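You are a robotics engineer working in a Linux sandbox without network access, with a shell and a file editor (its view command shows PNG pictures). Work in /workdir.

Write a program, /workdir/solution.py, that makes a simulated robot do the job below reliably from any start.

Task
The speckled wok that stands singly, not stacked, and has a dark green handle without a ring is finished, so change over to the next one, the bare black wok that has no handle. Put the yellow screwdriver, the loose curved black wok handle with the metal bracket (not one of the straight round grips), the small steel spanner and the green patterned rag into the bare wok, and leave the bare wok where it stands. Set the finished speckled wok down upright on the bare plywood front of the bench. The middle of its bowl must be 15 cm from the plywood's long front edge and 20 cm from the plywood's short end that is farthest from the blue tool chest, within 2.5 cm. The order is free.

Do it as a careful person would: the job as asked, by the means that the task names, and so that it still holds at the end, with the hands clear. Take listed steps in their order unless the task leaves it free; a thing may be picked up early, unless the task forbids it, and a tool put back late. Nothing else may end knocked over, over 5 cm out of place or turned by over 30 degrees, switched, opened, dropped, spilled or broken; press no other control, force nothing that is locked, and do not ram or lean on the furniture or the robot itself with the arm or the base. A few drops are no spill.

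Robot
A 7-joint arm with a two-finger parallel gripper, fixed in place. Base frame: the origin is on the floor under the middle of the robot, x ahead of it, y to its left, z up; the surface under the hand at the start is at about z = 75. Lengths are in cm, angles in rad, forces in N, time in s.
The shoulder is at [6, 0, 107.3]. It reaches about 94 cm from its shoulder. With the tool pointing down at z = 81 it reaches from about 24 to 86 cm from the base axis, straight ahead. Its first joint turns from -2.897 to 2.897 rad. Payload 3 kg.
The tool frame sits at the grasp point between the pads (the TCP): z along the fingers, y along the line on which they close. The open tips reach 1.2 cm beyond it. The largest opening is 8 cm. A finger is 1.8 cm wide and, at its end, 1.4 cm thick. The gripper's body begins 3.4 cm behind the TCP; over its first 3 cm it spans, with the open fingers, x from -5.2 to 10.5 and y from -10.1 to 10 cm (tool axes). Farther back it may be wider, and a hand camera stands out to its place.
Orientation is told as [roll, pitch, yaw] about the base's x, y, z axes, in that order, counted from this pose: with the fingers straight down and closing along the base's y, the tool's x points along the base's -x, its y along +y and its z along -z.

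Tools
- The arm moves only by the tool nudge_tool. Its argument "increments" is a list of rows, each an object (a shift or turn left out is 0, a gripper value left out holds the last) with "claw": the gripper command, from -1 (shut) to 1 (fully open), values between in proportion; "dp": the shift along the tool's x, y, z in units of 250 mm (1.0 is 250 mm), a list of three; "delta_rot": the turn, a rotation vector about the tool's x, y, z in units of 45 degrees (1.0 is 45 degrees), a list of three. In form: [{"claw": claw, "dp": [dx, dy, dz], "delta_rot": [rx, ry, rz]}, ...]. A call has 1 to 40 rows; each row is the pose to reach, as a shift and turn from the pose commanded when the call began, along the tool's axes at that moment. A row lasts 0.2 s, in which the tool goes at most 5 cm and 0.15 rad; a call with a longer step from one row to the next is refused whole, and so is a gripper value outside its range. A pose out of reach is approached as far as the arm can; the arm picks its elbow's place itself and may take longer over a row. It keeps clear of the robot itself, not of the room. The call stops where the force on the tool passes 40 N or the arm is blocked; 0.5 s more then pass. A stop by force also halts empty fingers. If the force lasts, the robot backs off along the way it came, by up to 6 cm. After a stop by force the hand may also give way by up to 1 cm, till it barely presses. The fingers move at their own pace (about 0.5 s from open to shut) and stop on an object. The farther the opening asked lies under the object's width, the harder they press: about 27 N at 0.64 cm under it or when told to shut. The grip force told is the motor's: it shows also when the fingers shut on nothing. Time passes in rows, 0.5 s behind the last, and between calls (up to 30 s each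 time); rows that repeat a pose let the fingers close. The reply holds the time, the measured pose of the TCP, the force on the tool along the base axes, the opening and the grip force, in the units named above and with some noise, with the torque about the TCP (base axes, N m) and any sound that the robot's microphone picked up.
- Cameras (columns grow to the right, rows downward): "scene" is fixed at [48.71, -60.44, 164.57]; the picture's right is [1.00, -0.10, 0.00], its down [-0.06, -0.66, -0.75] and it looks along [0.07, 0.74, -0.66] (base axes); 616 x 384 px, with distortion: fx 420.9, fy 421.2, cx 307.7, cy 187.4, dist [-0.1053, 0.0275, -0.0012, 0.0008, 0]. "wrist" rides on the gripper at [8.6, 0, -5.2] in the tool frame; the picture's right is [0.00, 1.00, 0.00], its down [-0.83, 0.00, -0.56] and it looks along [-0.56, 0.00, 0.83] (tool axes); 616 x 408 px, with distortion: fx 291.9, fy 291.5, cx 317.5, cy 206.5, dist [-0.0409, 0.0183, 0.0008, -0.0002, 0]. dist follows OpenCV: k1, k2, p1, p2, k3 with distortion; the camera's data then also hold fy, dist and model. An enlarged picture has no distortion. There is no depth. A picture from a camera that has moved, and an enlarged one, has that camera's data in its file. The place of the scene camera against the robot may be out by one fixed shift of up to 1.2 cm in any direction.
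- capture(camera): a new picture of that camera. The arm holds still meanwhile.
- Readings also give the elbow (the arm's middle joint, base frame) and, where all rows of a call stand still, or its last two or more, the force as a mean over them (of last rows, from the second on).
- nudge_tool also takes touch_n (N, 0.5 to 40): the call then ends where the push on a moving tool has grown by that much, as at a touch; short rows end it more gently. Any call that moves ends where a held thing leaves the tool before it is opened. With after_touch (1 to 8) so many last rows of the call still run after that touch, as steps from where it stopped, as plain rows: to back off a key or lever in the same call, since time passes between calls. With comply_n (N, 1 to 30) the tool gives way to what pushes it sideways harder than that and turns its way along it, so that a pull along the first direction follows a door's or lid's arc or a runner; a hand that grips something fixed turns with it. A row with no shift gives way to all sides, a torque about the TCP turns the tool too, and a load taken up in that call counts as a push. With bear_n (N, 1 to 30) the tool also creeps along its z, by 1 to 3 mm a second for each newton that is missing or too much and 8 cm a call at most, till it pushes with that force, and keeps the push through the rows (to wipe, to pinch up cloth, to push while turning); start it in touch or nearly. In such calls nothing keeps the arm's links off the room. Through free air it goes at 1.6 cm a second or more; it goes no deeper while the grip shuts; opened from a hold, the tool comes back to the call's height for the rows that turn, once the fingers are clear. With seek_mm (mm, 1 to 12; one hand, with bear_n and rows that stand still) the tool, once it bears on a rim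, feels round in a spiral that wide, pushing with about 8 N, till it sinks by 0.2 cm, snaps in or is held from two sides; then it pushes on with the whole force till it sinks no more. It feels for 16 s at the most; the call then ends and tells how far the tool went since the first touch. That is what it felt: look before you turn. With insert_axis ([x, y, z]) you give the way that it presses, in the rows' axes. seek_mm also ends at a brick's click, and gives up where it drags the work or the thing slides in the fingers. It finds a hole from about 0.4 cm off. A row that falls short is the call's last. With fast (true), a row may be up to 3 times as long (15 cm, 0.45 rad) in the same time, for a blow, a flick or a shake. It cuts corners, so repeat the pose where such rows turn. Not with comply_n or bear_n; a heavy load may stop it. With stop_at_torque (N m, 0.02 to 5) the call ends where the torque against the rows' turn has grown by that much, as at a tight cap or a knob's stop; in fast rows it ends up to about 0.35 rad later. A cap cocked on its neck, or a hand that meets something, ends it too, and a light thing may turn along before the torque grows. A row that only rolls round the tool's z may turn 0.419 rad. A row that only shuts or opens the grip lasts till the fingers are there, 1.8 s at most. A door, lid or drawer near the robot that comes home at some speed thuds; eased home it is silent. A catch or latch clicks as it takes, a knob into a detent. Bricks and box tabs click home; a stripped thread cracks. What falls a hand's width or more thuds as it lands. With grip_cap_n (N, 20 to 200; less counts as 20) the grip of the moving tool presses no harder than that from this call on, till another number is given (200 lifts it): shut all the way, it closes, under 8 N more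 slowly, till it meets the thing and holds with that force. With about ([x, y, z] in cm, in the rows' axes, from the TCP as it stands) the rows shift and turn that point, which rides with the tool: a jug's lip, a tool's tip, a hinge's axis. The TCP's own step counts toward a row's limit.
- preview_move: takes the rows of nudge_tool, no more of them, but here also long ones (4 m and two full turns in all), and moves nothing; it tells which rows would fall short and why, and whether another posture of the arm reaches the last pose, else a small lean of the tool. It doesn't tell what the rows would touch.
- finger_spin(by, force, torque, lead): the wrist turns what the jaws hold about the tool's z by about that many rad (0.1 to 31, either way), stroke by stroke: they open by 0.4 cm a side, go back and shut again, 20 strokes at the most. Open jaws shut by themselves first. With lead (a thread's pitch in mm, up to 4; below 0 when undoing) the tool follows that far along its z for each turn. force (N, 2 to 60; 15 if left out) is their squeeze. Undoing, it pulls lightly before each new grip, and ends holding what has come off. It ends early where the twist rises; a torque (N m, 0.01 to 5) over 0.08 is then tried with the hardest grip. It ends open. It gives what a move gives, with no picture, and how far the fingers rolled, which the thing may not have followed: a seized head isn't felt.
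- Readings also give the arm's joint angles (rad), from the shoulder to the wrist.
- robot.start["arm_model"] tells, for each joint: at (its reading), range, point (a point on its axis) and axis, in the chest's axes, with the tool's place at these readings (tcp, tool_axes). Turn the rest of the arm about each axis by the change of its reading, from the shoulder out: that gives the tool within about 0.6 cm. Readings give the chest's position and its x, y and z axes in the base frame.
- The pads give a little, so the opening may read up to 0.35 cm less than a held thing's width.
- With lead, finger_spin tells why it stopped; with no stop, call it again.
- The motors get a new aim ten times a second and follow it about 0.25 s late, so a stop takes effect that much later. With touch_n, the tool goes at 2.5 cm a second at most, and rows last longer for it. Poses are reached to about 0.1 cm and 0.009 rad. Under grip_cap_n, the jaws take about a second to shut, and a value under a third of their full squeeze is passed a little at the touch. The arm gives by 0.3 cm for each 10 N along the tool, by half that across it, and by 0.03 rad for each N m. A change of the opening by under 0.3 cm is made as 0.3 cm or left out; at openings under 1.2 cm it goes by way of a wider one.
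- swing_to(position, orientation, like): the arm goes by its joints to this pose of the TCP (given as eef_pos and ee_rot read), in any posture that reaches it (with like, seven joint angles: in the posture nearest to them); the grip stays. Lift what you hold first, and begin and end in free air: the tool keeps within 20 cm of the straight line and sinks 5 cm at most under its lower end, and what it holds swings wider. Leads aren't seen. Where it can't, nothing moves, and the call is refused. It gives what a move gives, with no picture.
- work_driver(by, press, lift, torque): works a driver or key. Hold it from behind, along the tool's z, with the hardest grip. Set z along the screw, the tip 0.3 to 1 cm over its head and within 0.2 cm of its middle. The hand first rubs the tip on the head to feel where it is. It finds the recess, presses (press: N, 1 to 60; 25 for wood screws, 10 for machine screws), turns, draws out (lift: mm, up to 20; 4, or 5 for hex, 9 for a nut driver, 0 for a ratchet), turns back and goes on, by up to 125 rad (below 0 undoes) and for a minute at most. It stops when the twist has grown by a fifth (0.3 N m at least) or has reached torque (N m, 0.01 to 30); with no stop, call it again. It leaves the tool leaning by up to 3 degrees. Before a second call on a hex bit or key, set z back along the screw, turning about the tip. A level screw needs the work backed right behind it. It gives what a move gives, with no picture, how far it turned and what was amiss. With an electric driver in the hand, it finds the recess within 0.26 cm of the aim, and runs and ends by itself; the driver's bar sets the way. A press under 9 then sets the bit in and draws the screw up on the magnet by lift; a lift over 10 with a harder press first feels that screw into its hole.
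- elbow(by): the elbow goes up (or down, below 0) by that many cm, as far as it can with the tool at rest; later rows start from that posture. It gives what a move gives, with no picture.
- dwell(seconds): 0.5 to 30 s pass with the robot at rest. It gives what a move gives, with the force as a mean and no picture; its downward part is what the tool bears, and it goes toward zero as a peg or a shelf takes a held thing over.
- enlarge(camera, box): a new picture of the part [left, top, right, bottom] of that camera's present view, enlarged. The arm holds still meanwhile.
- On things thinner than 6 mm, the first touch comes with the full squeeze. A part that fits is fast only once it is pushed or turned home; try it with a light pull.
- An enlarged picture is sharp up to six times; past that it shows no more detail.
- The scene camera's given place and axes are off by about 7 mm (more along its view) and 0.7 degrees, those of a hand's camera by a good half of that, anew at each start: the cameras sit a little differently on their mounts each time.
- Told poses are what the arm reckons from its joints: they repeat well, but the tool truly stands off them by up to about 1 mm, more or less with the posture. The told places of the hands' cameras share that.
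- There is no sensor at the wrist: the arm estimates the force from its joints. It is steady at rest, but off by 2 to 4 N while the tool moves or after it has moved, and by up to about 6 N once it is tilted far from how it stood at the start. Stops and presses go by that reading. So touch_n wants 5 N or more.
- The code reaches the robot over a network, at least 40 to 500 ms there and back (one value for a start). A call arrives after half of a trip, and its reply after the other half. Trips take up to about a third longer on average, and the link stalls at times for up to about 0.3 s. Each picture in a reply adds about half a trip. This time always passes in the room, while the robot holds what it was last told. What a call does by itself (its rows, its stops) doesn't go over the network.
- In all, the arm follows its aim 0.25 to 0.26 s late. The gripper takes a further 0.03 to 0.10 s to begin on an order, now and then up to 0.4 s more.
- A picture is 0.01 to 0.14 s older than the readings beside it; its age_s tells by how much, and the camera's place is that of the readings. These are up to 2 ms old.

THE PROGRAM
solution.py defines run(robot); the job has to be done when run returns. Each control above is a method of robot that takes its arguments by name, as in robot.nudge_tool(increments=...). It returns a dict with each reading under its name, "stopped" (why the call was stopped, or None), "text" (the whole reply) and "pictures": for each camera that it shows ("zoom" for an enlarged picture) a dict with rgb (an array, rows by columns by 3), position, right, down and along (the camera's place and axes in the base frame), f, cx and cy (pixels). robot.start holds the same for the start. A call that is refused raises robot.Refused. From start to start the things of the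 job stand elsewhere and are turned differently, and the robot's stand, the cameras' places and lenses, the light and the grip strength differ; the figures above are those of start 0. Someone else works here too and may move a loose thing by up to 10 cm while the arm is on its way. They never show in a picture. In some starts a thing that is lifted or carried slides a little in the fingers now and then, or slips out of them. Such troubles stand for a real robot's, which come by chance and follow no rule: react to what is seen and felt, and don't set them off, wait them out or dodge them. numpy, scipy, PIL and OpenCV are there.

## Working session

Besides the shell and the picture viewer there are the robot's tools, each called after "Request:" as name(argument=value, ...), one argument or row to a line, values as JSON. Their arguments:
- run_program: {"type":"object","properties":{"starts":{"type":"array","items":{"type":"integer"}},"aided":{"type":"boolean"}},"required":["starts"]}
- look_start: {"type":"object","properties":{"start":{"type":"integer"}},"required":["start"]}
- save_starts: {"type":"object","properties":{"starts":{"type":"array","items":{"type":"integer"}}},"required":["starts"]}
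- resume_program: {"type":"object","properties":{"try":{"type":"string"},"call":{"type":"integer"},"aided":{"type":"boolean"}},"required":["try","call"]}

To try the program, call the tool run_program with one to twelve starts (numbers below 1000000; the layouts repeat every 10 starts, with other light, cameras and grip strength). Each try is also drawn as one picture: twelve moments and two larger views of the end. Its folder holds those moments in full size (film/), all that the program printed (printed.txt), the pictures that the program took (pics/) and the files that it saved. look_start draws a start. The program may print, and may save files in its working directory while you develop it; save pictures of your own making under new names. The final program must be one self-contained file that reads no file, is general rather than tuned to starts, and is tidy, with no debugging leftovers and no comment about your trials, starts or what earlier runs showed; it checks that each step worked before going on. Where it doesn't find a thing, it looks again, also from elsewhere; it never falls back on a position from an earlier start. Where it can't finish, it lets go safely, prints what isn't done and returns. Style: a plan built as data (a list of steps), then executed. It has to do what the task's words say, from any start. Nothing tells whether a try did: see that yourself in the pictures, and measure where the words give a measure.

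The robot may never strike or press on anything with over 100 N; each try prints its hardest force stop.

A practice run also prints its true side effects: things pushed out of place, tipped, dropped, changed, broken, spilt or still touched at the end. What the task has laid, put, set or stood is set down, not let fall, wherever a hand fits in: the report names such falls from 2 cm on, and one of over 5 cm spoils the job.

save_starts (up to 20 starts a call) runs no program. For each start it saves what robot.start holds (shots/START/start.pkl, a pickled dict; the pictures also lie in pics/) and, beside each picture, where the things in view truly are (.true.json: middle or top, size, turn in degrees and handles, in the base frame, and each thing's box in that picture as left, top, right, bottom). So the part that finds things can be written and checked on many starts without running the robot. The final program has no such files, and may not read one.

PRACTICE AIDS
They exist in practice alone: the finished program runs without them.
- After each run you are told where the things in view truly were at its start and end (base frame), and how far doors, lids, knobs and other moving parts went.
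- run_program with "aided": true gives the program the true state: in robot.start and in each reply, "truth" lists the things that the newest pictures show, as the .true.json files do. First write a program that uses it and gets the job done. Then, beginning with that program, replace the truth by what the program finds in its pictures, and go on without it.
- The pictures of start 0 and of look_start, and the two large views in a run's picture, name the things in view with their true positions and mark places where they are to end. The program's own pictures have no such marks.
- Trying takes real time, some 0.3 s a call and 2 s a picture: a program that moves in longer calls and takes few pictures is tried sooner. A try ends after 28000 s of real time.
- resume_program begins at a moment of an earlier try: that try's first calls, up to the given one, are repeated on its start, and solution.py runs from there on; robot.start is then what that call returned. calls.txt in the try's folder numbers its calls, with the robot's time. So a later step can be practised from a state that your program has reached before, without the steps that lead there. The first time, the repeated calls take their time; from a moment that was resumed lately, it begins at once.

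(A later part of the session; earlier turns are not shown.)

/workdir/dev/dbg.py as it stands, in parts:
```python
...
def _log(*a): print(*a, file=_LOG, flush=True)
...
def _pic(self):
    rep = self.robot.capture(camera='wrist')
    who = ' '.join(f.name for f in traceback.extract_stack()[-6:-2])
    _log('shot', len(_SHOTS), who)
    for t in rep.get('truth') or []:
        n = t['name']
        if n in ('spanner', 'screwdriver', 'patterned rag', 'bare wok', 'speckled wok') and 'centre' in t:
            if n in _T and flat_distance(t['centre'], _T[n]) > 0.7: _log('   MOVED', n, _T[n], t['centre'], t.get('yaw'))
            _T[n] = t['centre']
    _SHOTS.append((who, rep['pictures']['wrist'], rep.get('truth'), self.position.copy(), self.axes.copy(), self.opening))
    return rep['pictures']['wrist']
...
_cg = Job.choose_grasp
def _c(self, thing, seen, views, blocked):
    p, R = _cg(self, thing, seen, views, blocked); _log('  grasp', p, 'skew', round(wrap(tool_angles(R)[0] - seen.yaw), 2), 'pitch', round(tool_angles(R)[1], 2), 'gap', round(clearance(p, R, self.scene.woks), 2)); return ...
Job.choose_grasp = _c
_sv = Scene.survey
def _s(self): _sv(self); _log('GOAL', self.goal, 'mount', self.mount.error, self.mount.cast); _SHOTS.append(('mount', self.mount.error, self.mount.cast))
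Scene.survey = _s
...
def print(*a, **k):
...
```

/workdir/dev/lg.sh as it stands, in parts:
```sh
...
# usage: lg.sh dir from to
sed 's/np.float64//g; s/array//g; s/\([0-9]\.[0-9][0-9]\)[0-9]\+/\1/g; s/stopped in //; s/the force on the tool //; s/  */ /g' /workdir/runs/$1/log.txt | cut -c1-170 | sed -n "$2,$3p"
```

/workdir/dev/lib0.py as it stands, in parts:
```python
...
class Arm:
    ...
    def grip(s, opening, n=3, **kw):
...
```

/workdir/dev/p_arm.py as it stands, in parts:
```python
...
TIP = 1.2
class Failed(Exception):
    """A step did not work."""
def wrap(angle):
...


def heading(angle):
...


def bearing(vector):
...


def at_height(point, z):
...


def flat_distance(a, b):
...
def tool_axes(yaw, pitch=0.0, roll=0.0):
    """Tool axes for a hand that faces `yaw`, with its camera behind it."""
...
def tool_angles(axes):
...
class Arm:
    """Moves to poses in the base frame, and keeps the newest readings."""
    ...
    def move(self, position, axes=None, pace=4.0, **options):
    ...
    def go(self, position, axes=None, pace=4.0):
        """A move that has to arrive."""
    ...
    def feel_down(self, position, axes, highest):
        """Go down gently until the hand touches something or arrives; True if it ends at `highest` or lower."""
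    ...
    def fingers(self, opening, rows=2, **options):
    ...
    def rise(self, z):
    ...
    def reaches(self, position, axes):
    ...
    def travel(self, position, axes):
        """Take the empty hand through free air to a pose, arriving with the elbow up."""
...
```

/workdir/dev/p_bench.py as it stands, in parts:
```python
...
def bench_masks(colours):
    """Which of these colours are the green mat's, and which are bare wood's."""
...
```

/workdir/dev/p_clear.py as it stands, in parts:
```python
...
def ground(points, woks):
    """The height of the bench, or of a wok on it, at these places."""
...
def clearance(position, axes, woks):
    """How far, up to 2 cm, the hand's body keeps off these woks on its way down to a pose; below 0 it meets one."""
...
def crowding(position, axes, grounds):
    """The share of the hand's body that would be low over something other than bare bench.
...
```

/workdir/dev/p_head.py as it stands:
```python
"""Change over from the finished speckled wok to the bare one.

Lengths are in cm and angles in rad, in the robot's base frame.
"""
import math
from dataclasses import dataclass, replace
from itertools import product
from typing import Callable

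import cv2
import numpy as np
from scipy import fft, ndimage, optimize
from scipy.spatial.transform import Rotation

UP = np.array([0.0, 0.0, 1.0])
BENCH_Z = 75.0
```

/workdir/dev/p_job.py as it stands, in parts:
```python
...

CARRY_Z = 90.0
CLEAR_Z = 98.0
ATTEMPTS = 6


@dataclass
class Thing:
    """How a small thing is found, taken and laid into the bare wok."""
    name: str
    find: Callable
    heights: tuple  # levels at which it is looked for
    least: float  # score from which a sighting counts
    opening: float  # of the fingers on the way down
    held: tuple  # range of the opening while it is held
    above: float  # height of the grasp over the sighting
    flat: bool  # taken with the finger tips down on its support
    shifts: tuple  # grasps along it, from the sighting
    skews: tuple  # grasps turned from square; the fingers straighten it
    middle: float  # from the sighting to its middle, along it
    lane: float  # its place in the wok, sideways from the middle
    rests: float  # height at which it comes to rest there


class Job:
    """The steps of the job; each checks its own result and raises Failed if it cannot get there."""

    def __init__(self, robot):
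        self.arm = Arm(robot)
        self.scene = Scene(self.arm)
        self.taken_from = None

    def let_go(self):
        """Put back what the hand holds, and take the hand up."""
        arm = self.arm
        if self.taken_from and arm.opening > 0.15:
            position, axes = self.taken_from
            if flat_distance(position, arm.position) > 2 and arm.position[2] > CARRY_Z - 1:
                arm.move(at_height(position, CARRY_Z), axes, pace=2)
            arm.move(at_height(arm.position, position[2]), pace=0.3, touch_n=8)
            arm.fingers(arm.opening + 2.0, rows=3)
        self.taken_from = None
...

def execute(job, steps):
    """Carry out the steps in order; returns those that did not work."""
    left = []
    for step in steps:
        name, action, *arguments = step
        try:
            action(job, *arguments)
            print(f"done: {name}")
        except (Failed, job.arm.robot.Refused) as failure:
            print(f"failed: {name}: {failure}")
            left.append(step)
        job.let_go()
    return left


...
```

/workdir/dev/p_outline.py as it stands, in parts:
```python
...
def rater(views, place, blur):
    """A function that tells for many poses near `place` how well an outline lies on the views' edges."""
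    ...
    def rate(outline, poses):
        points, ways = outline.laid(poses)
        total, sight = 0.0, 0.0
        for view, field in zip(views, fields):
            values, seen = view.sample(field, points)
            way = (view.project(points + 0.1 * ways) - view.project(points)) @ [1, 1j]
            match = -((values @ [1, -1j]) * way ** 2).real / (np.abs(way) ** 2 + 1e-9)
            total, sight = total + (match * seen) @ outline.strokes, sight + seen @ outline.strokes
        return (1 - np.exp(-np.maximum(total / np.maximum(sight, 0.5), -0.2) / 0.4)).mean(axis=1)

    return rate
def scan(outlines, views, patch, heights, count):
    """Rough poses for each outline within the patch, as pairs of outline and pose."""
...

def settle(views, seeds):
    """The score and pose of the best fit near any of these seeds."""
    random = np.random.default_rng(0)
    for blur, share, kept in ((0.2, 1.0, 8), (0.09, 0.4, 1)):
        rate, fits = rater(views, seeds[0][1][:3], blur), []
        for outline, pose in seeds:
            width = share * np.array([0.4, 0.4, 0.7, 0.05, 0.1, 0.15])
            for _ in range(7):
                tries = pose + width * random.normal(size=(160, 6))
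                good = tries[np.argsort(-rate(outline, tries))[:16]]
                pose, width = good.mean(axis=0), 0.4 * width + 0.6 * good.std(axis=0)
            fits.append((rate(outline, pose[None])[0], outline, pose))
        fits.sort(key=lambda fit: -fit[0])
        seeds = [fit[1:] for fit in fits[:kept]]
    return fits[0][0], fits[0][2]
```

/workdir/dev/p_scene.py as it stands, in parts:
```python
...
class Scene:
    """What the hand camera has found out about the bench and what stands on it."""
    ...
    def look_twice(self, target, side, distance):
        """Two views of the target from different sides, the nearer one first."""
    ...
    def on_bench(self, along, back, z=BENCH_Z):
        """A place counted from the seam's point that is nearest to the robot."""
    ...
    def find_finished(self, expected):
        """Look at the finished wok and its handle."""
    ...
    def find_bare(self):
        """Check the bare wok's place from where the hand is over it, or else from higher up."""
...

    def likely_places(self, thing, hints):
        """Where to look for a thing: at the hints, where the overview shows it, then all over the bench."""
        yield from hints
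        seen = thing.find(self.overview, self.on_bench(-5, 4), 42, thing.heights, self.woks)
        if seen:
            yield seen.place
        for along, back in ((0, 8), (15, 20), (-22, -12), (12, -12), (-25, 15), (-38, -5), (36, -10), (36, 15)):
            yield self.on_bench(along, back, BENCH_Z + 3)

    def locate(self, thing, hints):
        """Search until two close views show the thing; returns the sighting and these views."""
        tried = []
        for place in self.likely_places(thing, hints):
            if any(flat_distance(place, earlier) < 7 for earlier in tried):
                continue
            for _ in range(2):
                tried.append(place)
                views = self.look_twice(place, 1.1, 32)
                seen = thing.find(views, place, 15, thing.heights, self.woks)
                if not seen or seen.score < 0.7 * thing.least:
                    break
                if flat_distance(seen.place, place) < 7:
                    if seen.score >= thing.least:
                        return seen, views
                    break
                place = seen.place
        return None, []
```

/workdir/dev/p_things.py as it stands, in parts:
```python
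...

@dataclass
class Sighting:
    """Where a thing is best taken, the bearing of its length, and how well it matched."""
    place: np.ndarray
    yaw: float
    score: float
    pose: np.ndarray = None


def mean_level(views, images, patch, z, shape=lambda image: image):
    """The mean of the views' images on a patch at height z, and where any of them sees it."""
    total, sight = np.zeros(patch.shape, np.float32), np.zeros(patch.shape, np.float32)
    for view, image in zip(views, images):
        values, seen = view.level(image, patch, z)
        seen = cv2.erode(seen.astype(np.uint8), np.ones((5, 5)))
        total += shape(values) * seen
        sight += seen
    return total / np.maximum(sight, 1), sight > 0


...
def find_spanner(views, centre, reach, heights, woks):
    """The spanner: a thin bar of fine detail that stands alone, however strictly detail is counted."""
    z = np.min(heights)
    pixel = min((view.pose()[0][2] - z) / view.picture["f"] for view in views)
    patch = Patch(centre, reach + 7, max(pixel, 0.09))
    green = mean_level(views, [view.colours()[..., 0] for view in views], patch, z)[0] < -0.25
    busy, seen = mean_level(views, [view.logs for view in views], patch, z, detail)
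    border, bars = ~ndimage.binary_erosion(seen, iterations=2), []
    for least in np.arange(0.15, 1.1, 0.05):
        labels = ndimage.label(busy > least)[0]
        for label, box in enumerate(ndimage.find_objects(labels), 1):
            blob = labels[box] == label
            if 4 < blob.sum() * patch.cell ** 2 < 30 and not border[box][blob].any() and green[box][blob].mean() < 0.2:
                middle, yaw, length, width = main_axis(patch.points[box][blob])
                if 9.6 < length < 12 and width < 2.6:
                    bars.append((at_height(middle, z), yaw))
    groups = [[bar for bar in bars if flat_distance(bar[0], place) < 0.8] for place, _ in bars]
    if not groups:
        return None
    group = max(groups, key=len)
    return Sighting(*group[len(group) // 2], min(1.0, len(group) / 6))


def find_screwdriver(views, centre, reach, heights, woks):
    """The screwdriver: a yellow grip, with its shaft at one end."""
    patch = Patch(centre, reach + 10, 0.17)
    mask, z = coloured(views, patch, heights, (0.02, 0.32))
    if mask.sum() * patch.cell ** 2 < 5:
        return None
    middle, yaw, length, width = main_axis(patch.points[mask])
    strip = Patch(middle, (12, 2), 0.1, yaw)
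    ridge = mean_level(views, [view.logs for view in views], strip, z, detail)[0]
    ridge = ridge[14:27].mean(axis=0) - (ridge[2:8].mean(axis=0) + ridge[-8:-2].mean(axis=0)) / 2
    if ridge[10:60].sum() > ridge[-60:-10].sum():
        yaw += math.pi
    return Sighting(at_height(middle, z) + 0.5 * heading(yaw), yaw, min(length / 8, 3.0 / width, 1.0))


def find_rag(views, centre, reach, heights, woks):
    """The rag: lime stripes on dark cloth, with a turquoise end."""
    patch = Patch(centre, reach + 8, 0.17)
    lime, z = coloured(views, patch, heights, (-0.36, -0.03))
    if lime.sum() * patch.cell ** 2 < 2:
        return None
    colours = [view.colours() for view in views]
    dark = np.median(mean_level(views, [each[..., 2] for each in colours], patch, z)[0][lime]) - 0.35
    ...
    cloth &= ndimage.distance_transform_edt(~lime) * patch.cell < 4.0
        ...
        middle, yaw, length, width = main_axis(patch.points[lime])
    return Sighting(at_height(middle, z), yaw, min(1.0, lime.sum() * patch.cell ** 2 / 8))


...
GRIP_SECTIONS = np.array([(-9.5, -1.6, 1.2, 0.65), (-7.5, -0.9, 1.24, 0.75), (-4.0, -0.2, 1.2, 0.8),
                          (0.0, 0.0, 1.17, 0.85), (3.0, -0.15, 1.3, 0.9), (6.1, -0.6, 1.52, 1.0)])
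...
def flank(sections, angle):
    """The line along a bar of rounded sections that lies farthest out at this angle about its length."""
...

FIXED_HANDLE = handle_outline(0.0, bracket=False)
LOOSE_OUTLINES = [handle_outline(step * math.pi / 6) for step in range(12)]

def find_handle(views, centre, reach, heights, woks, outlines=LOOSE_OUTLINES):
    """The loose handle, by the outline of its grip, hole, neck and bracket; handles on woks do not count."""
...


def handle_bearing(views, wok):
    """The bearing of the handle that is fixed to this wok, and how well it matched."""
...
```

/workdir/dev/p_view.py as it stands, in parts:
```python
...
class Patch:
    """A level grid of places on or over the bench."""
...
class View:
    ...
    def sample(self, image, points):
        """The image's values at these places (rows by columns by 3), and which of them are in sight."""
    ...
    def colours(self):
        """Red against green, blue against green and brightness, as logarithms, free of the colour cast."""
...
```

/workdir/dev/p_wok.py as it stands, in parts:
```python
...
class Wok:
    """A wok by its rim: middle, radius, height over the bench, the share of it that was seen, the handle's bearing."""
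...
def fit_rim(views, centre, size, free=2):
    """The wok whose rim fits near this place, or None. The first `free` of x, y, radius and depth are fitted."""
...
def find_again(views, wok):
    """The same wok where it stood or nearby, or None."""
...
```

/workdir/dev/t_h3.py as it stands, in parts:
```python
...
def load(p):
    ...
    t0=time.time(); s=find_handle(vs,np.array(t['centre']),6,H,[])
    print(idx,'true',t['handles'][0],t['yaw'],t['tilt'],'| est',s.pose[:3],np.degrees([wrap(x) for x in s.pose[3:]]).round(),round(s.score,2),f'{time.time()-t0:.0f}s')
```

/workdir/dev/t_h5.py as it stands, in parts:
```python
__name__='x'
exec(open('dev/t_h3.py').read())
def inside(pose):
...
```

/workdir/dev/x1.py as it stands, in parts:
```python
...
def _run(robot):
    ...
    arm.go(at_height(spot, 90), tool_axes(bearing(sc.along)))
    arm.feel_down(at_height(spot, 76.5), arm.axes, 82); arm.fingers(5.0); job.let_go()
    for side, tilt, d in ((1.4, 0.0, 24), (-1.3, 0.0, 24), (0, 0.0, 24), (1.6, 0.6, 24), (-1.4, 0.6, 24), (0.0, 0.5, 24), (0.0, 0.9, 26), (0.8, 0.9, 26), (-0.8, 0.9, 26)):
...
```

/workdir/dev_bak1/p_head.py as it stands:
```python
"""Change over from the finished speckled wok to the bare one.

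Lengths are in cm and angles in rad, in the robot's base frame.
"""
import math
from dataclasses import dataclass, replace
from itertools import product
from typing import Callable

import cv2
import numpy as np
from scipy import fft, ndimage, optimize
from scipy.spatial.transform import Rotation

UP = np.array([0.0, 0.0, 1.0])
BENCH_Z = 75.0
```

```bash
cd /workdir; python3 - <<'E'
p='dev/p_outline.py'; s=open(p).read()
a=s.index('def settle(')
s=s[:a]+'''def settle(rate, outline, pose, share):
    """The best fit of the outline near this pose, and its score; `share` scales how widely it is looked for."""
    random, width = np.random.default_rng(0), share * np.array([0.4, 0.4, 0.7, 0.05, 0.1, 0.15])
    for _ in range(7):
        tries = pose + width * random.normal(size=(160, 6))
        good = tries[np.argsort(-rate(outline, tries))[:16]]
        pose, width = good.mean(axis=0), 0.4 * width + 0.6 * good.std(axis=0)
    return pose, rate(outline, pose[None])[0]
'''
s=s.replace('''            total, sight = total + (match * seen) @ outline.strokes, sight + seen @ outline.strokes
        return (1 - np.exp(-np.maximum(total / np.maximum(sight, 0.5), -0.2) / 0.4)).mean(axis=1)
''','''            shown = seen @ outline.strokes
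            match = (match * seen) @ outline.strokes / np.maximum(shown, 0.5)
            total, sight = total + shown * (1 - np.exp(-np.maximum(match, -0.1) / 0.4)), sight + shown
        return (total / np.maximum(sight, min(len(views), 1.3))).mean(axis=1)
''')
open(p,'w').write(s)
p='dev/p_things.py'; s=open(p).read()
a=s.index('def find_handle('); b=s.index('def handle_bearing')
s=s[:a]+'''def grip_face(pose):
    """Places on the upper face of a handle's grip."""
    sections = interpolate.interp1d(GRIP_SECTIONS[:, 0], GRIP_SECTIONS, axis=0)(np.arange(-6.3, 5.6, 0.8))
    face = np.array([flank(sections * [1, 1, 0.75, 0.75], angle - pose[5]) for angle in (1.1, 1.57, 2.04)])
    return pose[:3] + face @ Rotation.from_euler("ZYX", pose[3:]).as_matrix().T


def find_handle(views, centre, reach, heights, woks):
    """The loose handle, lying any way up, by its outline and its even black; handles on woks do not count."""
    blacks = [np.exp(-((view.colours()[..., :2] - BLACK_TINT) ** 2).sum(axis=2) / 0.1 ** 2).astype(np.float32)
              for view in views]

    def blackness(pose):
        values, seen = np.array([view.sample(black, grip_face(pose)) for view, black in zip(views, blacks)]).swapaxes(0, 1)
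        return (values * seen).sum() / max(seen.sum(), 15)

    fits = [(outline, pose) for outline, pose in scan(LOOSE_OUTLINES, views, Patch(centre, reach + 10, 0.25), heights, 6)
            if blackness(pose) > 0.4
            and all(flat_distance(pose[:3] + (wok.radius + 8.2) * heading(pose[3]), wok.centre) > 4 for wok in woks)]
    if not fits:
        return None
    for blur, share in ((0.2, 1.0), (0.09, 0.4)):
        rate = rater(views, at_height(centre, np.mean(heights)), blur)
        rated = [(outline, *settle(rate, outline, pose, share)) for outline, pose in fits]
        rated = [(score * min(1.0, 0.4 + 0.7 * blackness(pose)) - 0.06 * (abs(math.cos(pose[5])) < 0.6), outline, pose)
                 for outline, pose, score in rated]
        rated.sort(key=lambda fit: -fit[0])
        fits = [fit[1:] for fit in rated[:10]]
    score, _, pose = rated[0]
    globals()['RATED'] = rated
    return Sighting(pose[:3], pose[3], score, pose)


'''+s[b:]
s=s.replace("FIXED_HANDLE = ","BLACK_TINT = np.array([0.02, 0.06])\nFIXED_HANDLE = ")
open(p,'w').write(s)
p='dev/p_head.py'; s=open(p).read(); s=s.replace('import fft, ndimage','import fft, interpolate, ndimage'); open(p,'w').write(s)
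p='dev/t_h3.py'; s=open(p).read()
s=s.replace("f'{time.time()-t0:.0f}s')","f'{time.time()-t0:.0f}s', 'rivals',[(round(q[0],2),round(flat_distance(q[2],t['handles'][0]),1),round(math.degrees(wrap(q[2][5])))) for q in RATED if flat_distance(q[2],s.pose)>1 or abs(wrap(q[2][5]-s.pose[5]))>0.6][:2])")
open(p,'w').write(s)
E
python3 dev/t_h3.py | sed 's/np.float64//g'
```

```text
(54, 55) true [66.7, 48.8, 81.8] -133.0 14 | est [65.76 47.77 81.98] [-135.    1.   -8.] 0.72 4s rivals [((0.66), 1.4, 166), ((0.6), 1.5, -136)]
(57, 58) true [66.0, 47.0, 79.6] -124.0 135 | est [64.88 46.13 79.7 ] [-130.    3. -136.] 0.72 4s rivals [((0.61), 6.1, -98), ((0.57), 1.5, -151)]
(59, 60) true [66.0, 47.0, 79.6] -124.0 135 | est [65.06 45.9  79.47] [-131.    2. -135.] 0.72 4s rivals [((0.58), 1.0, -137), ((0.57), 1.3, 134)]
(57, 58, 59, 60) true [66.0, 47.0, 79.6] -124.0 135 | est [64.94 46.09 79.69] [-130.    4. -135.] 0.7 6s rivals [((0.54), 1.3, 133), ((0.53), 4.8, -20)]
(13, 14) true [13.8, 54.0, 77.4] 135.0 13 | est [13.15 54.71 77.95] [135.  -4.  -5.] 0.8 3s rivals [((0.76), 1.3, -179), ((0.76), 1.2, 175)]
(23, 24) true [68.6, 44.3, 80.9] 50.0 23 | est [69.28 45.12 81.35] [ 47.  -5. -11.] 0.64 4s rivals [((0.59), 1.3, -176), ((0.58), 1.4, 161)]
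(23, 24, 25) true [68.6, 44.3, 80.9] 50.0 23 | est [69.22 45.29 81.07] [49. -1. -9.] 0.6 5s rivals [((0.58), 7.2, 51), ((0.55), 9.5, -46)]
(26, 27) true [67.6, 42.4, 80.0] 46.0 26 | est [68.27 43.23 80.25] [ 42.  -2. -25.] 0.67 4s rivals [((0.66), 1.3, -138), ((0.56), 0.9, 130)]
(26, 27, 28) true [67.6, 42.4, 80.0] 46.0 26 | est [68.32 43.19 80.3 ] [ 42.  -1. -22.] 0.65 5s rivals [((0.62), 3.2, 146), ((0.58), 1.6, -147)]
```

```bash
cd /workdir
python3 - <<'E'
p='dev/p_things.py'; s=open(p).read()
a=s.index('@dataclass\nclass Sighting'); b=s.index('def mean_level')
s=s[:a]+'''@dataclass
class Sighting:
    """A thing's middle, the bearing of its length, how well it matched, and where it can be taken, best first."""
    place: np.ndarray
    yaw: float
    score: float
    grips: np.ndarray


def straight(place, yaw, score, shifts):
    """The sighting of a straight thing that can be taken so far along from its middle."""
    return Sighting(place, yaw, score, place + np.outer(shifts, heading(yaw)))


'''+s[b:]
s=s.replace("return Sighting(*group[len(group) // 2], min(1.0, len(group) / 6))","return straight(*group[len(group) // 2], min(1.0, len(group) / 6), (0.0, -1.5, 1.5, -2.5, 2.5))")
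s=s.replace("return Sighting(at_height(middle, z) + 0.5 * heading(yaw), yaw, min(length / 8, 3.0 / width, 1.0))","return straight(at_height(middle, z) + 4 * heading(yaw), yaw, min(length / 8, 3.0 / width, 1.0), (-3.5, -5.0, -2.5))")
s=s.replace("return Sighting(at_height(middle, z), yaw, min(1.0, lime.sum() * patch.cell ** 2 / 8))","return straight(at_height(middle, z), yaw, min(1.0, lime.sum() * patch.cell ** 2 / 8), (0.0, -1.5, 1.5, -3.0, 3.0))")
a=s.index('def grip_face('); b=s.index('def handle_bearing')
s=s[:a]+'''def grip_sections(xs):
    return interpolate.interp1d(GRIP_SECTIONS[:, 0], GRIP_SECTIONS, axis=0)(xs)


def posed(points, pose):
    return pose[:3] + points @ Rotation.from_euler("ZYX", pose[3:]).as_matrix().T


def blackness(pose, blacks):
    """How much of the upper face of a handle in this pose is black; `blacks` pairs each view with its black parts."""
    sections = grip_sections(np.arange(-6.3, 5.6, 0.8)) * [1, 1, 0.75, 0.75]
    face = posed(np.array([flank(sections, angle - pose[5]) for angle in (1.1, 1.57, 2.04)]), pose)
    values, seen = np.array([view.sample(black, face) for view, black in blacks]).swapaxes(0, 1)
    return (values * seen).sum() / max(seen.sum(), 15)


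def find_handle(views, centre, reach, heights, woks):
    """The loose handle, by its outline and its even black: from close by any way up, from afar only upright."""
    tints = [((view.colours()[..., :2] - BLACK_TINT) ** 2).sum(axis=2) for view in views]
    blacks = [(view, np.exp(-tint / 0.1 ** 2).astype(np.float32)) for view, tint in zip(views, tints)]
    seeds = scan(LOOSE_OUTLINES[:None if reach < 20 else 1], views, Patch(centre, reach + 10, 0.25), heights, 6)
    seeds = [(outline, pose) for outline, pose in seeds if blackness(pose, blacks) > 0.4 and all(
        flat_distance(pose[:3] + (wok.radius + 8.2) * heading(pose[3]), wok.centre) > 4 for wok in woks)]
    if not seeds:
        return None
    for blur, share in ((0.2, 1.0), (0.09, 0.4)):
        rate, fits = rater(views, at_height(centre, np.mean(heights)), blur), []
        for outline, seed in seeds:
            pose, score = settle(rate, outline, seed, share)
            unusual = 0.015 * (1 - math.cos(pose[5])) + 0.05 * (abs(math.cos(outline.roll)) < 0.6)
            fits.append((score * min(1.0, 0.4 + 0.7 * blackness(pose, blacks)) - unusual, outline, pose))
        fits.sort(key=lambda fit: -fit[0])
        seeds = [fit[1:] for fit in fits[:10]]
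    score, _, pose = fits[0]
    x, z = grip_sections([1.5, -1.0, 4.5, -4.0, -7.0]).T[:2]
    return Sighting(pose[:3], pose[3], score, posed(np.column_stack([x, 0 * x, z]), pose))


'''+s[b:]
open(p,'w').write(s)

p='dev/p_scene.py'; s=open(p).read()
a=s.index('    def likely_places')
s=s[:a]+'''    def likely_places(self, thing, hints):
        """Where to look for a thing: at the hints, where the overview shows it, then all over the bench."""
        yield from hints
        seen = thing.find(self.overview, self.on_bench(-5, 4), 42, thing.heights, self.woks)
        if seen:
            yield seen.place
        for along, back in ((0, 8), (15, 20), (-22, -12), (12, -12), (-25, 15), (-38, -5), (36, -10), (36, 15)):
            yield self.on_bench(along, back, BENCH_Z + 3)

    def sight(self, thing, place):
        """Look closely for a thing near this place; returns the sighting, if any, and the views."""
        for _ in range(3):
            views = self.look_twice(place, 1.1, 32)
            seen = thing.find(views, place, 15, thing.heights, self.woks)
            if not seen or seen.score < thing.least:
                break
            if flat_distance(seen.place, place) < 7:
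                return seen, views
            place = seen.place
        return None, views

    def locate(self, thing, hints, least):
        """Search until a thing is seen clearly; failing that, take its best sighting that scores at least so much."""
        tried, best = [], None
        for place in self.likely_places(thing, hints):
            if all(flat_distance(place, earlier) > 7 for earlier in tried):
                seen, views = self.sight(thing, place)
                tried += [place, seen.place] if seen else [place]
                if seen and seen.score >= thing.sure:
                    return seen, views
                if seen and seen.score >= least and (not best or seen.score > best[0].score):
                    best = seen, views
        return best or (None, [])
'''
open(p,'w').write(s)

p='dev/p_job.py'; s=open(p).read()
a=s.index('CARRY_Z = '); b=s.index('def execute(')
s=s[:a]+'''CARRY_Z = 90.0
CLEAR_Z = 98.0
ATTEMPTS = 9


@dataclass
class Thing:
    """How a small thing is found, taken and laid into the bare wok."""
    name: str
    find: Callable
    heights: tuple  # levels at which it is looked for
    least: float  # score from which a sighting counts
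    sure: float  # score from which the search ends
    opening: float  # of the fingers on the way down
    held: tuple  # range of the opening while it is held
    above: float  # height of the grasp over the sighting
    slack: float  # how much higher than that the fingers still get it
    flat: bool  # taken with the finger tips down on its support
    skews: tuple  # grasps turned from square; the fingers straighten it
    lane: float  # its place in the wok, sideways from the middle
    rests: float  # height at which it comes to rest there


@dataclass
class Grasp:
    """A pose of the hand, and the opening with which the fingers go in and out."""
    position: np.ndarray
    axes: np.ndarray
    opening: float

    def back(self, distance):
        return self.position - distance * self.axes[:, 2]


class Job:
    """The steps of the job; each checks its own result and raises Failed if it cannot get there."""

    def __init__(self, robot):
        self.arm = Arm(robot)
        self.scene = Scene(self.arm)
        self.grasp = None

    def survey(self):
        self.arm.rise(110)
        self.scene.survey()

    def shut(self, grasp, held):
        """Shut the fingers, and check that they got something of the right width."""
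        self.grasp = replace(grasp, position=self.arm.position)
        if not self.arm.fingers(0.0, rows=5) or not self.holds(held):
            raise Failed("the fingers did not get it")

    def holds(self, held):
        """Whether the opening is in this range once the fingers press."""
        if self.arm.squeeze < 2.0:
            self.arm.fingers(0.0, rows=4)
        return held[0] < self.arm.opening < held[1]

    def release(self, opening):
        """Open the fingers and draw them out along their length."""
        arm, self.grasp = self.arm, None
        arm.fingers(opening, rows=3)
        arm.move(arm.position - 3 * arm.axes[:, 2], pace=1)
        arm.move(arm.position - 11 * arm.axes[:, 2])

    def clear_hand(self):
        """Set down what the hand still holds, and take the open hand up."""
        arm, grasp = self.arm, self.grasp
        if grasp and arm.opening > 0.12:
            if arm.position[2] > CARRY_Z - 3:
                arm.move(at_height(arm.position, CARRY_Z), pace=2)
                arm.move(at_height(grasp.position, CARRY_Z), grasp.axes, pace=2)
            arm.move(at_height(arm.position, grasp.position[2]), pace=0.3, touch_n=10)
        if grasp and arm.position[2] < CARRY_Z - 3:
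            self.release(grasp.opening)
        self.grasp = None
        arm.rise(CLEAR_Z)
        if arm.opening < 7.5:
            arm.fingers(8.0)

    # small things

    def put_in(self, thing):
        """Lay a thing into the bare wok, wherever it is or ends up on the way. One that fell in is laid anew."""
        hints, tried, least, doubted, lifted, trouble = [], [], thing.least, None, False, ""
        for _ in range(ATTEMPTS):
            seen, views = self.scene.locate(thing, hints, least)
            if not seen:
                raise Failed("it was not found")
            if self.in_bare_wok(seen, views) and not lifted:
                return
            hints = [seen.place]
            try:
                grasp = self.choose_grasp(thing, seen, views, tried)
                if not self.approach(thing, seen, grasp) and not (doubted and same_pose(doubted, seen)):
                    doubted = seen
                    raise Failed("it is no longer where it was seen")
                tried.append(grasp)
                self.take(thing, grasp)
                lifted = True
                self.lift(thing, grasp)
                tried.pop()
                self.lay(thing, (seen.place - grasp.position) @ heading(tool_angles(grasp.axes)[0]))
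                if self.lies_in_wok(thing):
                    return
                hints, least, lifted = [at_height(self.scene.bare.centre, thing.rests)], thing.sure, False
                trouble = "it does not show in the bare wok"
            except Failed as failure:
                trouble = str(failure)
                if flat_distance(self.arm.position, seen.place) > 7:
                    hints.insert(0, at_height(self.arm.position, seen.place[2]))
            print(f"{thing.name}: {trouble}")
            self.clear_hand()
        raise Failed(trouble)

    def in_bare_wok(self, seen, views):
        self.scene.bare = find_again(views, self.scene.bare) or self.scene.bare
        return flat_distance(seen.place, self.scene.bare.centre) < self.scene.bare.radius - 5

    def choose_grasp(self, thing, seen, views, tried):
        """The reachable grasp that is squarest, keeps the hand's body best clear and has not failed before."""
        grounds = [(view, np.any(bench_masks(view.colours()), axis=0).astype(np.float32)) for view in views]
        woks, options = self.scene.woks, []
        for flip, skew, grip, pitch in product((0, math.pi), thing.skews, seen.grips, (0.0, -0.25, 0.25)):
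            axes = tool_axes(seen.yaw + flip + skew, pitch)
            tips = grip + np.outer([-1, 1], axes[:, 1]) * (thing.opening / 2 + 0.7)
            position = at_height(grip, max(grip[2] + thing.above, ground(tips, woks).max() + TIP))
            gap = clearance(position, axes, woks)
            awkward = (1.5 * abs(skew) + (14 if thing.flat else 7) * abs(pitch)
                       + 0.15 * abs(self.arm.chain.twist(position, axes) - 0.3))
            poor = 0.2 * flat_distance(grip, seen.grips[0]) + 0.6 * (seen.grips[0][2] - grip[2])
            tight = 1.5 * max(0, 1.5 - gap) + 4 * (gap < 0.3) + 8 * crowding(position, axes, grounds)
            failed = sum(2 + 2 * (np.linalg.norm(other.axes - axes) < 0.4) for other in tried
                         if flat_distance(other.position, position) < 1.4)
            options.append((awkward + poor + tight + failed, Grasp(position, axes, thing.opening)))
        for _, grasp in sorted(options, key=lambda option: option[0]):
            if all(self.arm.reaches(at_height(grasp.position, z), grasp.axes) for z in (grasp.position[2], CARRY_Z + 3)):
                return grasp
        raise Failed("it is out of reach")

    def approach(self, thing, seen, grasp):
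        """Bring the open fingers over the grasp, and tell whether the thing still lies there."""
        self.arm.travel(at_height(grasp.position, CARRY_Z + 3), grasp.axes)
        self.arm.fingers(grasp.opening)
        self.arm.go(at_height(grasp.position, max(grasp.position[2] + 7, BENCH_Z + 10)), grasp.axes)
        again = thing.find([self.scene.view()], seen.place, 4, [seen.place[2]], self.scene.woks)
        return bool(again) and again.score >= thing.least and same_pose(seen, again)

    def take(self, thing, grasp):
        """Feel down to the grasp and shut the fingers."""
        arm, (position, axes) = self.arm, (grasp.position, grasp.axes)
        arrived = arm.feel_down(position - 1.2 * thing.flat * UP, axes, position[2] + thing.slack)
        if not arrived:
            raise Failed("the hand met something on its way down")
        if arm.stopped and thing.flat:
            arm.move(arm.position + 0.12 * UP, axes)
        elif arm.stopped:
            arm.move(position, axes, pace=0.15, touch_n=14)
        self.shut(grasp, thing.held)

    def lift(self, thing, grasp):
        self.arm.move(at_height(grasp.position, CARRY_Z), grasp.axes, pace=2)
        if self.arm.stopped or not self.holds(thing.held):
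            raise Failed("it was lost while lifting")

    def lay(self, thing, ahead):
        """Carry the thing, whose middle lies so far ahead of the fingers, into the bare wok and let it go low."""
        arm, scene = self.arm, self.scene
        lengthwise = bearing(scene.back)
        yaw = min((lengthwise, lengthwise + math.pi),
                  key=lambda angle: abs(arm.chain.twist(scene.bare.centre, tool_axes(angle)) - 0.3))
        axes = tool_axes(yaw)
        offset = thing.lane * scene.along - np.clip(0.6 * ahead, -3, 3) * heading(yaw)
        arm.go(at_height(scene.bare.centre + offset, CARRY_Z), axes, pace=3)
        spot = scene.find_bare().centre + offset
        if flat_distance(spot, arm.position) > 0.3 or arm.position[2] > CARRY_Z + 1:
            arm.go(at_height(spot, CARRY_Z), axes, pace=3)
        down = self.holds(thing.held) and arm.feel_down(at_height(spot, BENCH_Z + 1.2), axes, thing.rests + 3.0)
        if not self.holds(thing.held):
            raise Failed("it was lost on the way")
        if not down:
            raise Failed("it could not be lowered into the wok")
        self.release(max(arm.opening + 1.6, thing.opening / 2))
        self.clear_hand()

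    def lies_in_wok(self, thing):
        views = [self.scene.view()]
        seen = thing.find(views, self.scene.bare.centre, 8, [thing.rests], self.scene.woks)
        return bool(seen) and seen.score >= thing.least and self.in_bare_wok(seen, views)

    # the finished wok

    def move_wok(self):
        """Draw the finished wok clear of its neighbours, carry it to its place, and set it right if need be."""
        scene, trouble = self.scene, "it did not come to its place"
        expected, handle_failures = scene.finished.centre, 0
        for _ in range(ATTEMPTS + 3):
            wok = scene.find_finished(expected)
            way = scene.goal - wok.centre
            miss = np.linalg.norm(way)
            if miss < 1.2:
                return
            by_rim = miss < 5 or handle_failures > 2 or not self.can_carry(wok)
            shift = way * min(1.0, 10 / miss) if by_rim else way
            try:
                (self.draw if by_rim else self.carry)(wok, shift)
                expected = wok.centre + shift
            except Failed as failure:
                trouble, expected = str(failure), wok.centre
                handle_failures += not by_rim
                print(f"speckled wok: {trouble}")
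                if self.grasp:
                    expected = wok.centre + at_height(self.arm.position - self.grasp.position, 0.0)
            self.clear_hand()
        raise Failed(trouble)

    @staticmethod
    def handle_grasp(centre, handle):
        """Deep across the handle's root, leaning so that the hand's body bears on the handle."""
        return Grasp(at_height(centre + 18.9 * heading(handle), BENCH_Z + 5.8), tool_axes(handle, 0.3), 5.5)

    def can_carry(self, wok):
        """Whether the wok stands out of the clutter at the bench's back, with room for the hand at its handle."""
        scene, grasp = self.scene, self.handle_grasp(wok.centre, wok.handle)
        return ((wok.centre - scene.seam) @ scene.back < 12
                and clearance(grasp.position, grasp.axes, scene.others + [scene.bare]) >= 1.5
                and all(self.arm.reaches(grasp.back(distance), grasp.axes) for distance in (0, 15)))

    def reach_in(self, wok, grasp, held):
        """Check from above that the wok still stands there, go in along the fingers and shut them."""
        arm = self.arm
        arm.travel(grasp.back(15), grasp.axes)
        arm.fingers(grasp.opening)
        again = fit_rim([self.scene.view()], wok.centre, (wok.radius, wok.depth))
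        if not again or again.share < 0.4 or flat_distance(again.centre, wok.centre) > 0.9:
            raise Failed("it is no longer where it was seen")
        arm.go(grasp.back(6), grasp.axes)
        arm.move(grasp.position, grasp.axes, pace=0.5, touch_n=12)
        if np.linalg.norm(arm.position - grasp.position) > 0.7:
            arm.move(grasp.back(10), grasp.axes)
            raise Failed("the hand met something on its way down")
        self.shut(grasp, held)

    def draw(self, wok, shift):
        """Slide the wok a short way over the bench by its rim."""
        arm, neighbours, options = self.arm, self.scene.others + [self.scene.bare], []
        for pushing, side, aside in product((0, 1), (1, -1), (0.0, -0.4, 0.4)):
            spoke = bearing(shift) + pushing * math.pi + aside
            position = at_height(wok.centre + (wok.radius - 0.3) * heading(spoke), BENCH_Z + wok.depth - 0.9)
            grasp = Grasp(position, tool_axes(spoke - side * math.pi / 2, 0.0, -0.4 * side), 4.0)
            poses = [grasp.back(15), position, position + shift]
            if abs(wrap(spoke - wok.handle)) > 0.8 and all(arm.reaches(pose, grasp.axes) for pose in poses):
                gap = min(clearance(pose, grasp.axes, neighbours) for pose in poses)
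                twist = abs(arm.chain.twist(position, grasp.axes) - 0.3)
                options.append((1.5 * pushing + 2 * abs(aside) - 2 * gap + 0.2 * twist, grasp))
        if not options:
            raise Failed("its rim is out of reach")
        grasp = min(options, key=lambda option: option[0])[1]
        self.reach_in(wok, grasp, (0.1, 1.5))
        arm.go(grasp.position + shift + 0.3 * UP, grasp.axes, pace=min(1.0, np.linalg.norm(shift) / 5))
        self.release(grasp.opening)

    def carry(self, wok, shift):
        """Lift the wok by its handle, carry it low and set it down."""
        arm, lift, goal = self.arm, 3.2 * UP, wok.centre + shift
        for turn in (0.0, 0.3, -0.3, 0.6, -0.6, 1.0, -1.0, 1.5, -1.5):
            end = self.handle_grasp(goal, wok.handle + turn)
            tail = goal + (wok.radius + 18) * heading(wok.handle + turn)
            if arm.reaches(end.position, end.axes) and all(flat_distance(tail, other.centre) > other.radius + 2
                                                           for other in self.scene.others + [self.scene.bare]):
                break
        else:
            raise Failed("there is no room for its handle at the new place")
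        grasp = self.handle_grasp(wok.centre, wok.handle)
        self.reach_in(wok, grasp, (0.3, 3.3))
        arm.go(grasp.position + lift, grasp.axes, pace=0.7)
        arm.go(end.position + lift, end.axes, pace=1.5)
        arm.go(end.position, end.axes, pace=0.5)
        self.release(grasp.opening)


def same_pose(seen, again):
    """Whether two sightings agree well enough for the same grasp."""
    offset = again.place - seen.place
    return (abs(offset @ heading(seen.yaw)) < 2.0 and abs(offset @ heading(seen.yaw + math.pi / 2)) < 0.8
            and abs(math.sin(again.yaw - seen.yaw)) < 0.2)


# ---------------------------------------------------------------------- plan

SPANNER = Thing("spanner", find_spanner, heights=(75.35,), least=0.45, sure=0.6, opening=4.5, held=(0.25, 1.9),
                above=0.85, slack=0.5, flat=True, skews=(0.0, -0.3, 0.3, -0.55, 0.55, -0.8, 0.8), lane=-0.5, rests=75.6)
SCREWDRIVER = Thing("screwdriver", find_screwdriver, heights=tuple(np.arange(75.8, 84, 0.4)), least=0.5, sure=0.7,
                    opening=5.0, held=(1.2, 2.8), above=-0.5, slack=1.3, flat=False, skews=(0.0, -0.3, 0.3),
                    lane=2.0, rests=77.2)
LOOSE_HANDLE = Thing("loose handle", find_handle, heights=tuple(np.arange(76.5, 85, 1.4)), least=0.56, sure=0.66,
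                     opening=4.5, held=(1.2, 3.3), above=-0.3, slack=1.5, flat=False, skews=(0.0, -0.3, 0.3),
                     lane=-2.3, rests=79.3)
RAG = Thing("rag", find_rag, heights=tuple(np.arange(75.4, 84, 0.6)), least=0.28, sure=0.4, opening=7.5,
            held=(0.12, 5.0), above=0.8, slack=1.5, flat=True, skews=(0.0, -0.3, 0.3), lane=2.0, rests=79.5)

# The spanner lies on the plywood, the screwdriver in the finished wok, and that wok and the handle hem in the rag.
PLAN = [("put the spanner into the bare wok", Job.put_in, SPANNER),
        ("put the screwdriver into the bare wok", Job.put_in, SCREWDRIVER),
        ("set the speckled wok on the plywood", Job.move_wok),
        ("put the loose handle into the bare wok", Job.put_in, LOOSE_HANDLE),
        ("put the rag into the bare wok", Job.put_in, RAG),
        ("check the speckled wok's place", Job.move_wok)]


'''+s[b:].replace('job.let_go()','job.clear_hand()')
open(p,'w').write(s)
p='dev/dbg.py'; s=open(p).read()
a=s.index('def _c('); b=s.index('Job.choose_grasp = _c')
s=s[:a]+'''def _c(self, thing, seen, views, blocked):
    g = _cg(self, thing, seen, views, blocked); p, R = g.position, g.axes; _log('  grasp', p, 'along', round((p - seen.place) @ heading(seen.yaw), 1), 'skew', round(wrap(tool_angles(R)[0] - seen.yaw), 2), 'pitch', round(tool_angles(R)[1], 2), 'gap', round(clearance(p, R, self.scene.woks), 2)); return g
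Sighting.__repr__ = lambda s: f'{s.place} yaw {wrap(s.yaw):.2f} score {s.score:.2f}'
Wok.__repr__ = lambda w: f'W({w.centre[:2]} r{w.radius:.1f} d{w.depth:.1f} s{w.share:.2f})'
'''+s[b:]
s=s.replace("""        if n in ('spanner', 'screwdriver', 'patterned rag', 'bare wok', 'speckled wok') and 'centre' in t:""","""        if n == 'wok handle' and t['size'][0] > 18.5 and not any(flat_distance(t['centre'], w['centre']) > 22 and flat_distance(t['centre'], w['centre']) < 26 and abs(t['yaw'] - w['yaw']) < 3 for w in rep['truth'] if w['name'].endswith('wok')) and 'handle' in _WHO[0]: _log('   TRUE', t['centre'], t['handles'], t['yaw'], t['tilt'])
        if n in ('spanner', 'screwdriver', 'patterned rag', 'bare wok', 'speckled wok', 'steel tray', 'clear screw tub') and 'centre' in t:""")
s=s.replace("_T = {}","_T = {}; _WHO = ['']",1)
s=s.replace("_sv = Scene.survey","_lc = Scene.locate\ndef _l(self, thing, *a): _WHO[0] = thing.name; return _lc(self, thing, *a)\nScene.locate = _l\n_sv = Scene.survey")
open(p,'w').write(s)
E
sed -i 's/s\.pose\[:3\],np.degrees(\[wrap(x) for x in s.pose\[3:\]\]).round()/s.place,round(math.degrees(wrap(s.yaw)))/; s/, .rivals.*$/)/' dev/t_h3.py; python3 dev/t_h3.py; dev/build.sh dbg.py
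```

```text
(54, 55) true [66.7, 48.8, 81.8] -133.0 14 | est [65.76 47.77 81.98] -135 0.72 4s
(57, 58) true [66.0, 47.0, 79.6] -124.0 135 | est [64.88 46.13 79.7 ] -130 0.65 4s
(59, 60) true [66.0, 47.0, 79.6] -124.0 135 | est [65.06 45.9  79.47] -131 0.65 4s
(57, 58, 59, 60) true [66.0, 47.0, 79.6] -124.0 135 | est [64.94 46.09 79.69] -130 0.63 6s
(13, 14) true [13.8, 54.0, 77.4] 135.0 13 | est [13.15 54.71 77.95] 135 0.8 3s
(23, 24) true [68.6, 44.3, 80.9] 50.0 23 | est [69.28 45.12 81.35] 47 0.64 4s
(23, 24, 25) true [68.6, 44.3, 80.9] 50.0 23 | est [69.22 45.29 81.07] 49 0.6 5s
(26, 27) true [67.6, 42.4, 80.0] 46.0 26 | est [68.27 43.23 80.25] 42 0.67 4s
(26, 27, 28) true [67.6, 42.4, 80.0] 46.0 26 | est [68.32 43.19 80.3 ] 42 0.65 5s
1431 ../solution.py
```

Request:
run_program(
  starts=[1],
  aided=true,
)

```text
start 1: the program ran to its end; ended at 370 s after 165 calls; force stops 0; side effects: none; picture: runs/013_start1/film.png
truly, at the start (base frame, cm): screwdriver middle [43.4, 68.6, 77.3], turned 51.0 degrees; bare wok middle [44.9, 22.3, 79.1], turned -45.0 degrees; wok handle middle [65.8, 48.2, 80.2], turned -133.0 degrees; spanner middle [23.1, 32.3, 75.2], turned 72.0 degrees; speckled wok middle [45.2, 66.1, 79.4], turned -29.0 degrees; plywood bench front top [43.5, 21.6, 75.0], turned -45.0 degrees; patterned rag middle [53.2, 50.1, 75.2], its own corners [[49.4, 44.4, 75.5], [47.3, 47.4, 75.3], [56.8, 55.6, 75.3], [58.9, 52.6, 75.5]], 41% lying open; wok handle middle [24.2, 77.9, 81.1], turned -29.0 degrees
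truly, at the end (base frame, cm): screwdriver middle [47.3, 22.1, 77.1], turned -44.0 degrees; bare wok middle [44.9, 22.3, 79.1], turned -45.0 degrees; wok handle middle [43.2, 25.1, 77.9], turned -133.0 degrees; spanner middle [43.4, 22.0, 75.5], turned 45.0 degrees; speckled wok middle [16.4, 51.4, 79.4], turned -27.0 degrees; plywood bench front top [43.5, 21.6, 75.0], turned -45.0 degrees; patterned rag middle [46.1, 21.5, 77.6], its own corners [[42.9, 15.6, 78.4], [40.8, 17.9, 77.1], [49.0, 27.0, 76.5], [51.1, 24.9, 78.4]], 33% lying open; wok handle middle [-5.0, 62.4, 81.1], turned -27.0 degrees
done: survey the bench
done: put the spanner into the bare wok
done: put the screwdriver into the bare wok
done: set the speckled wok on the plywood
done: put the loose handle into the bare wok
done: put the rag into the bare wok
done: check the speckled wok's place
```

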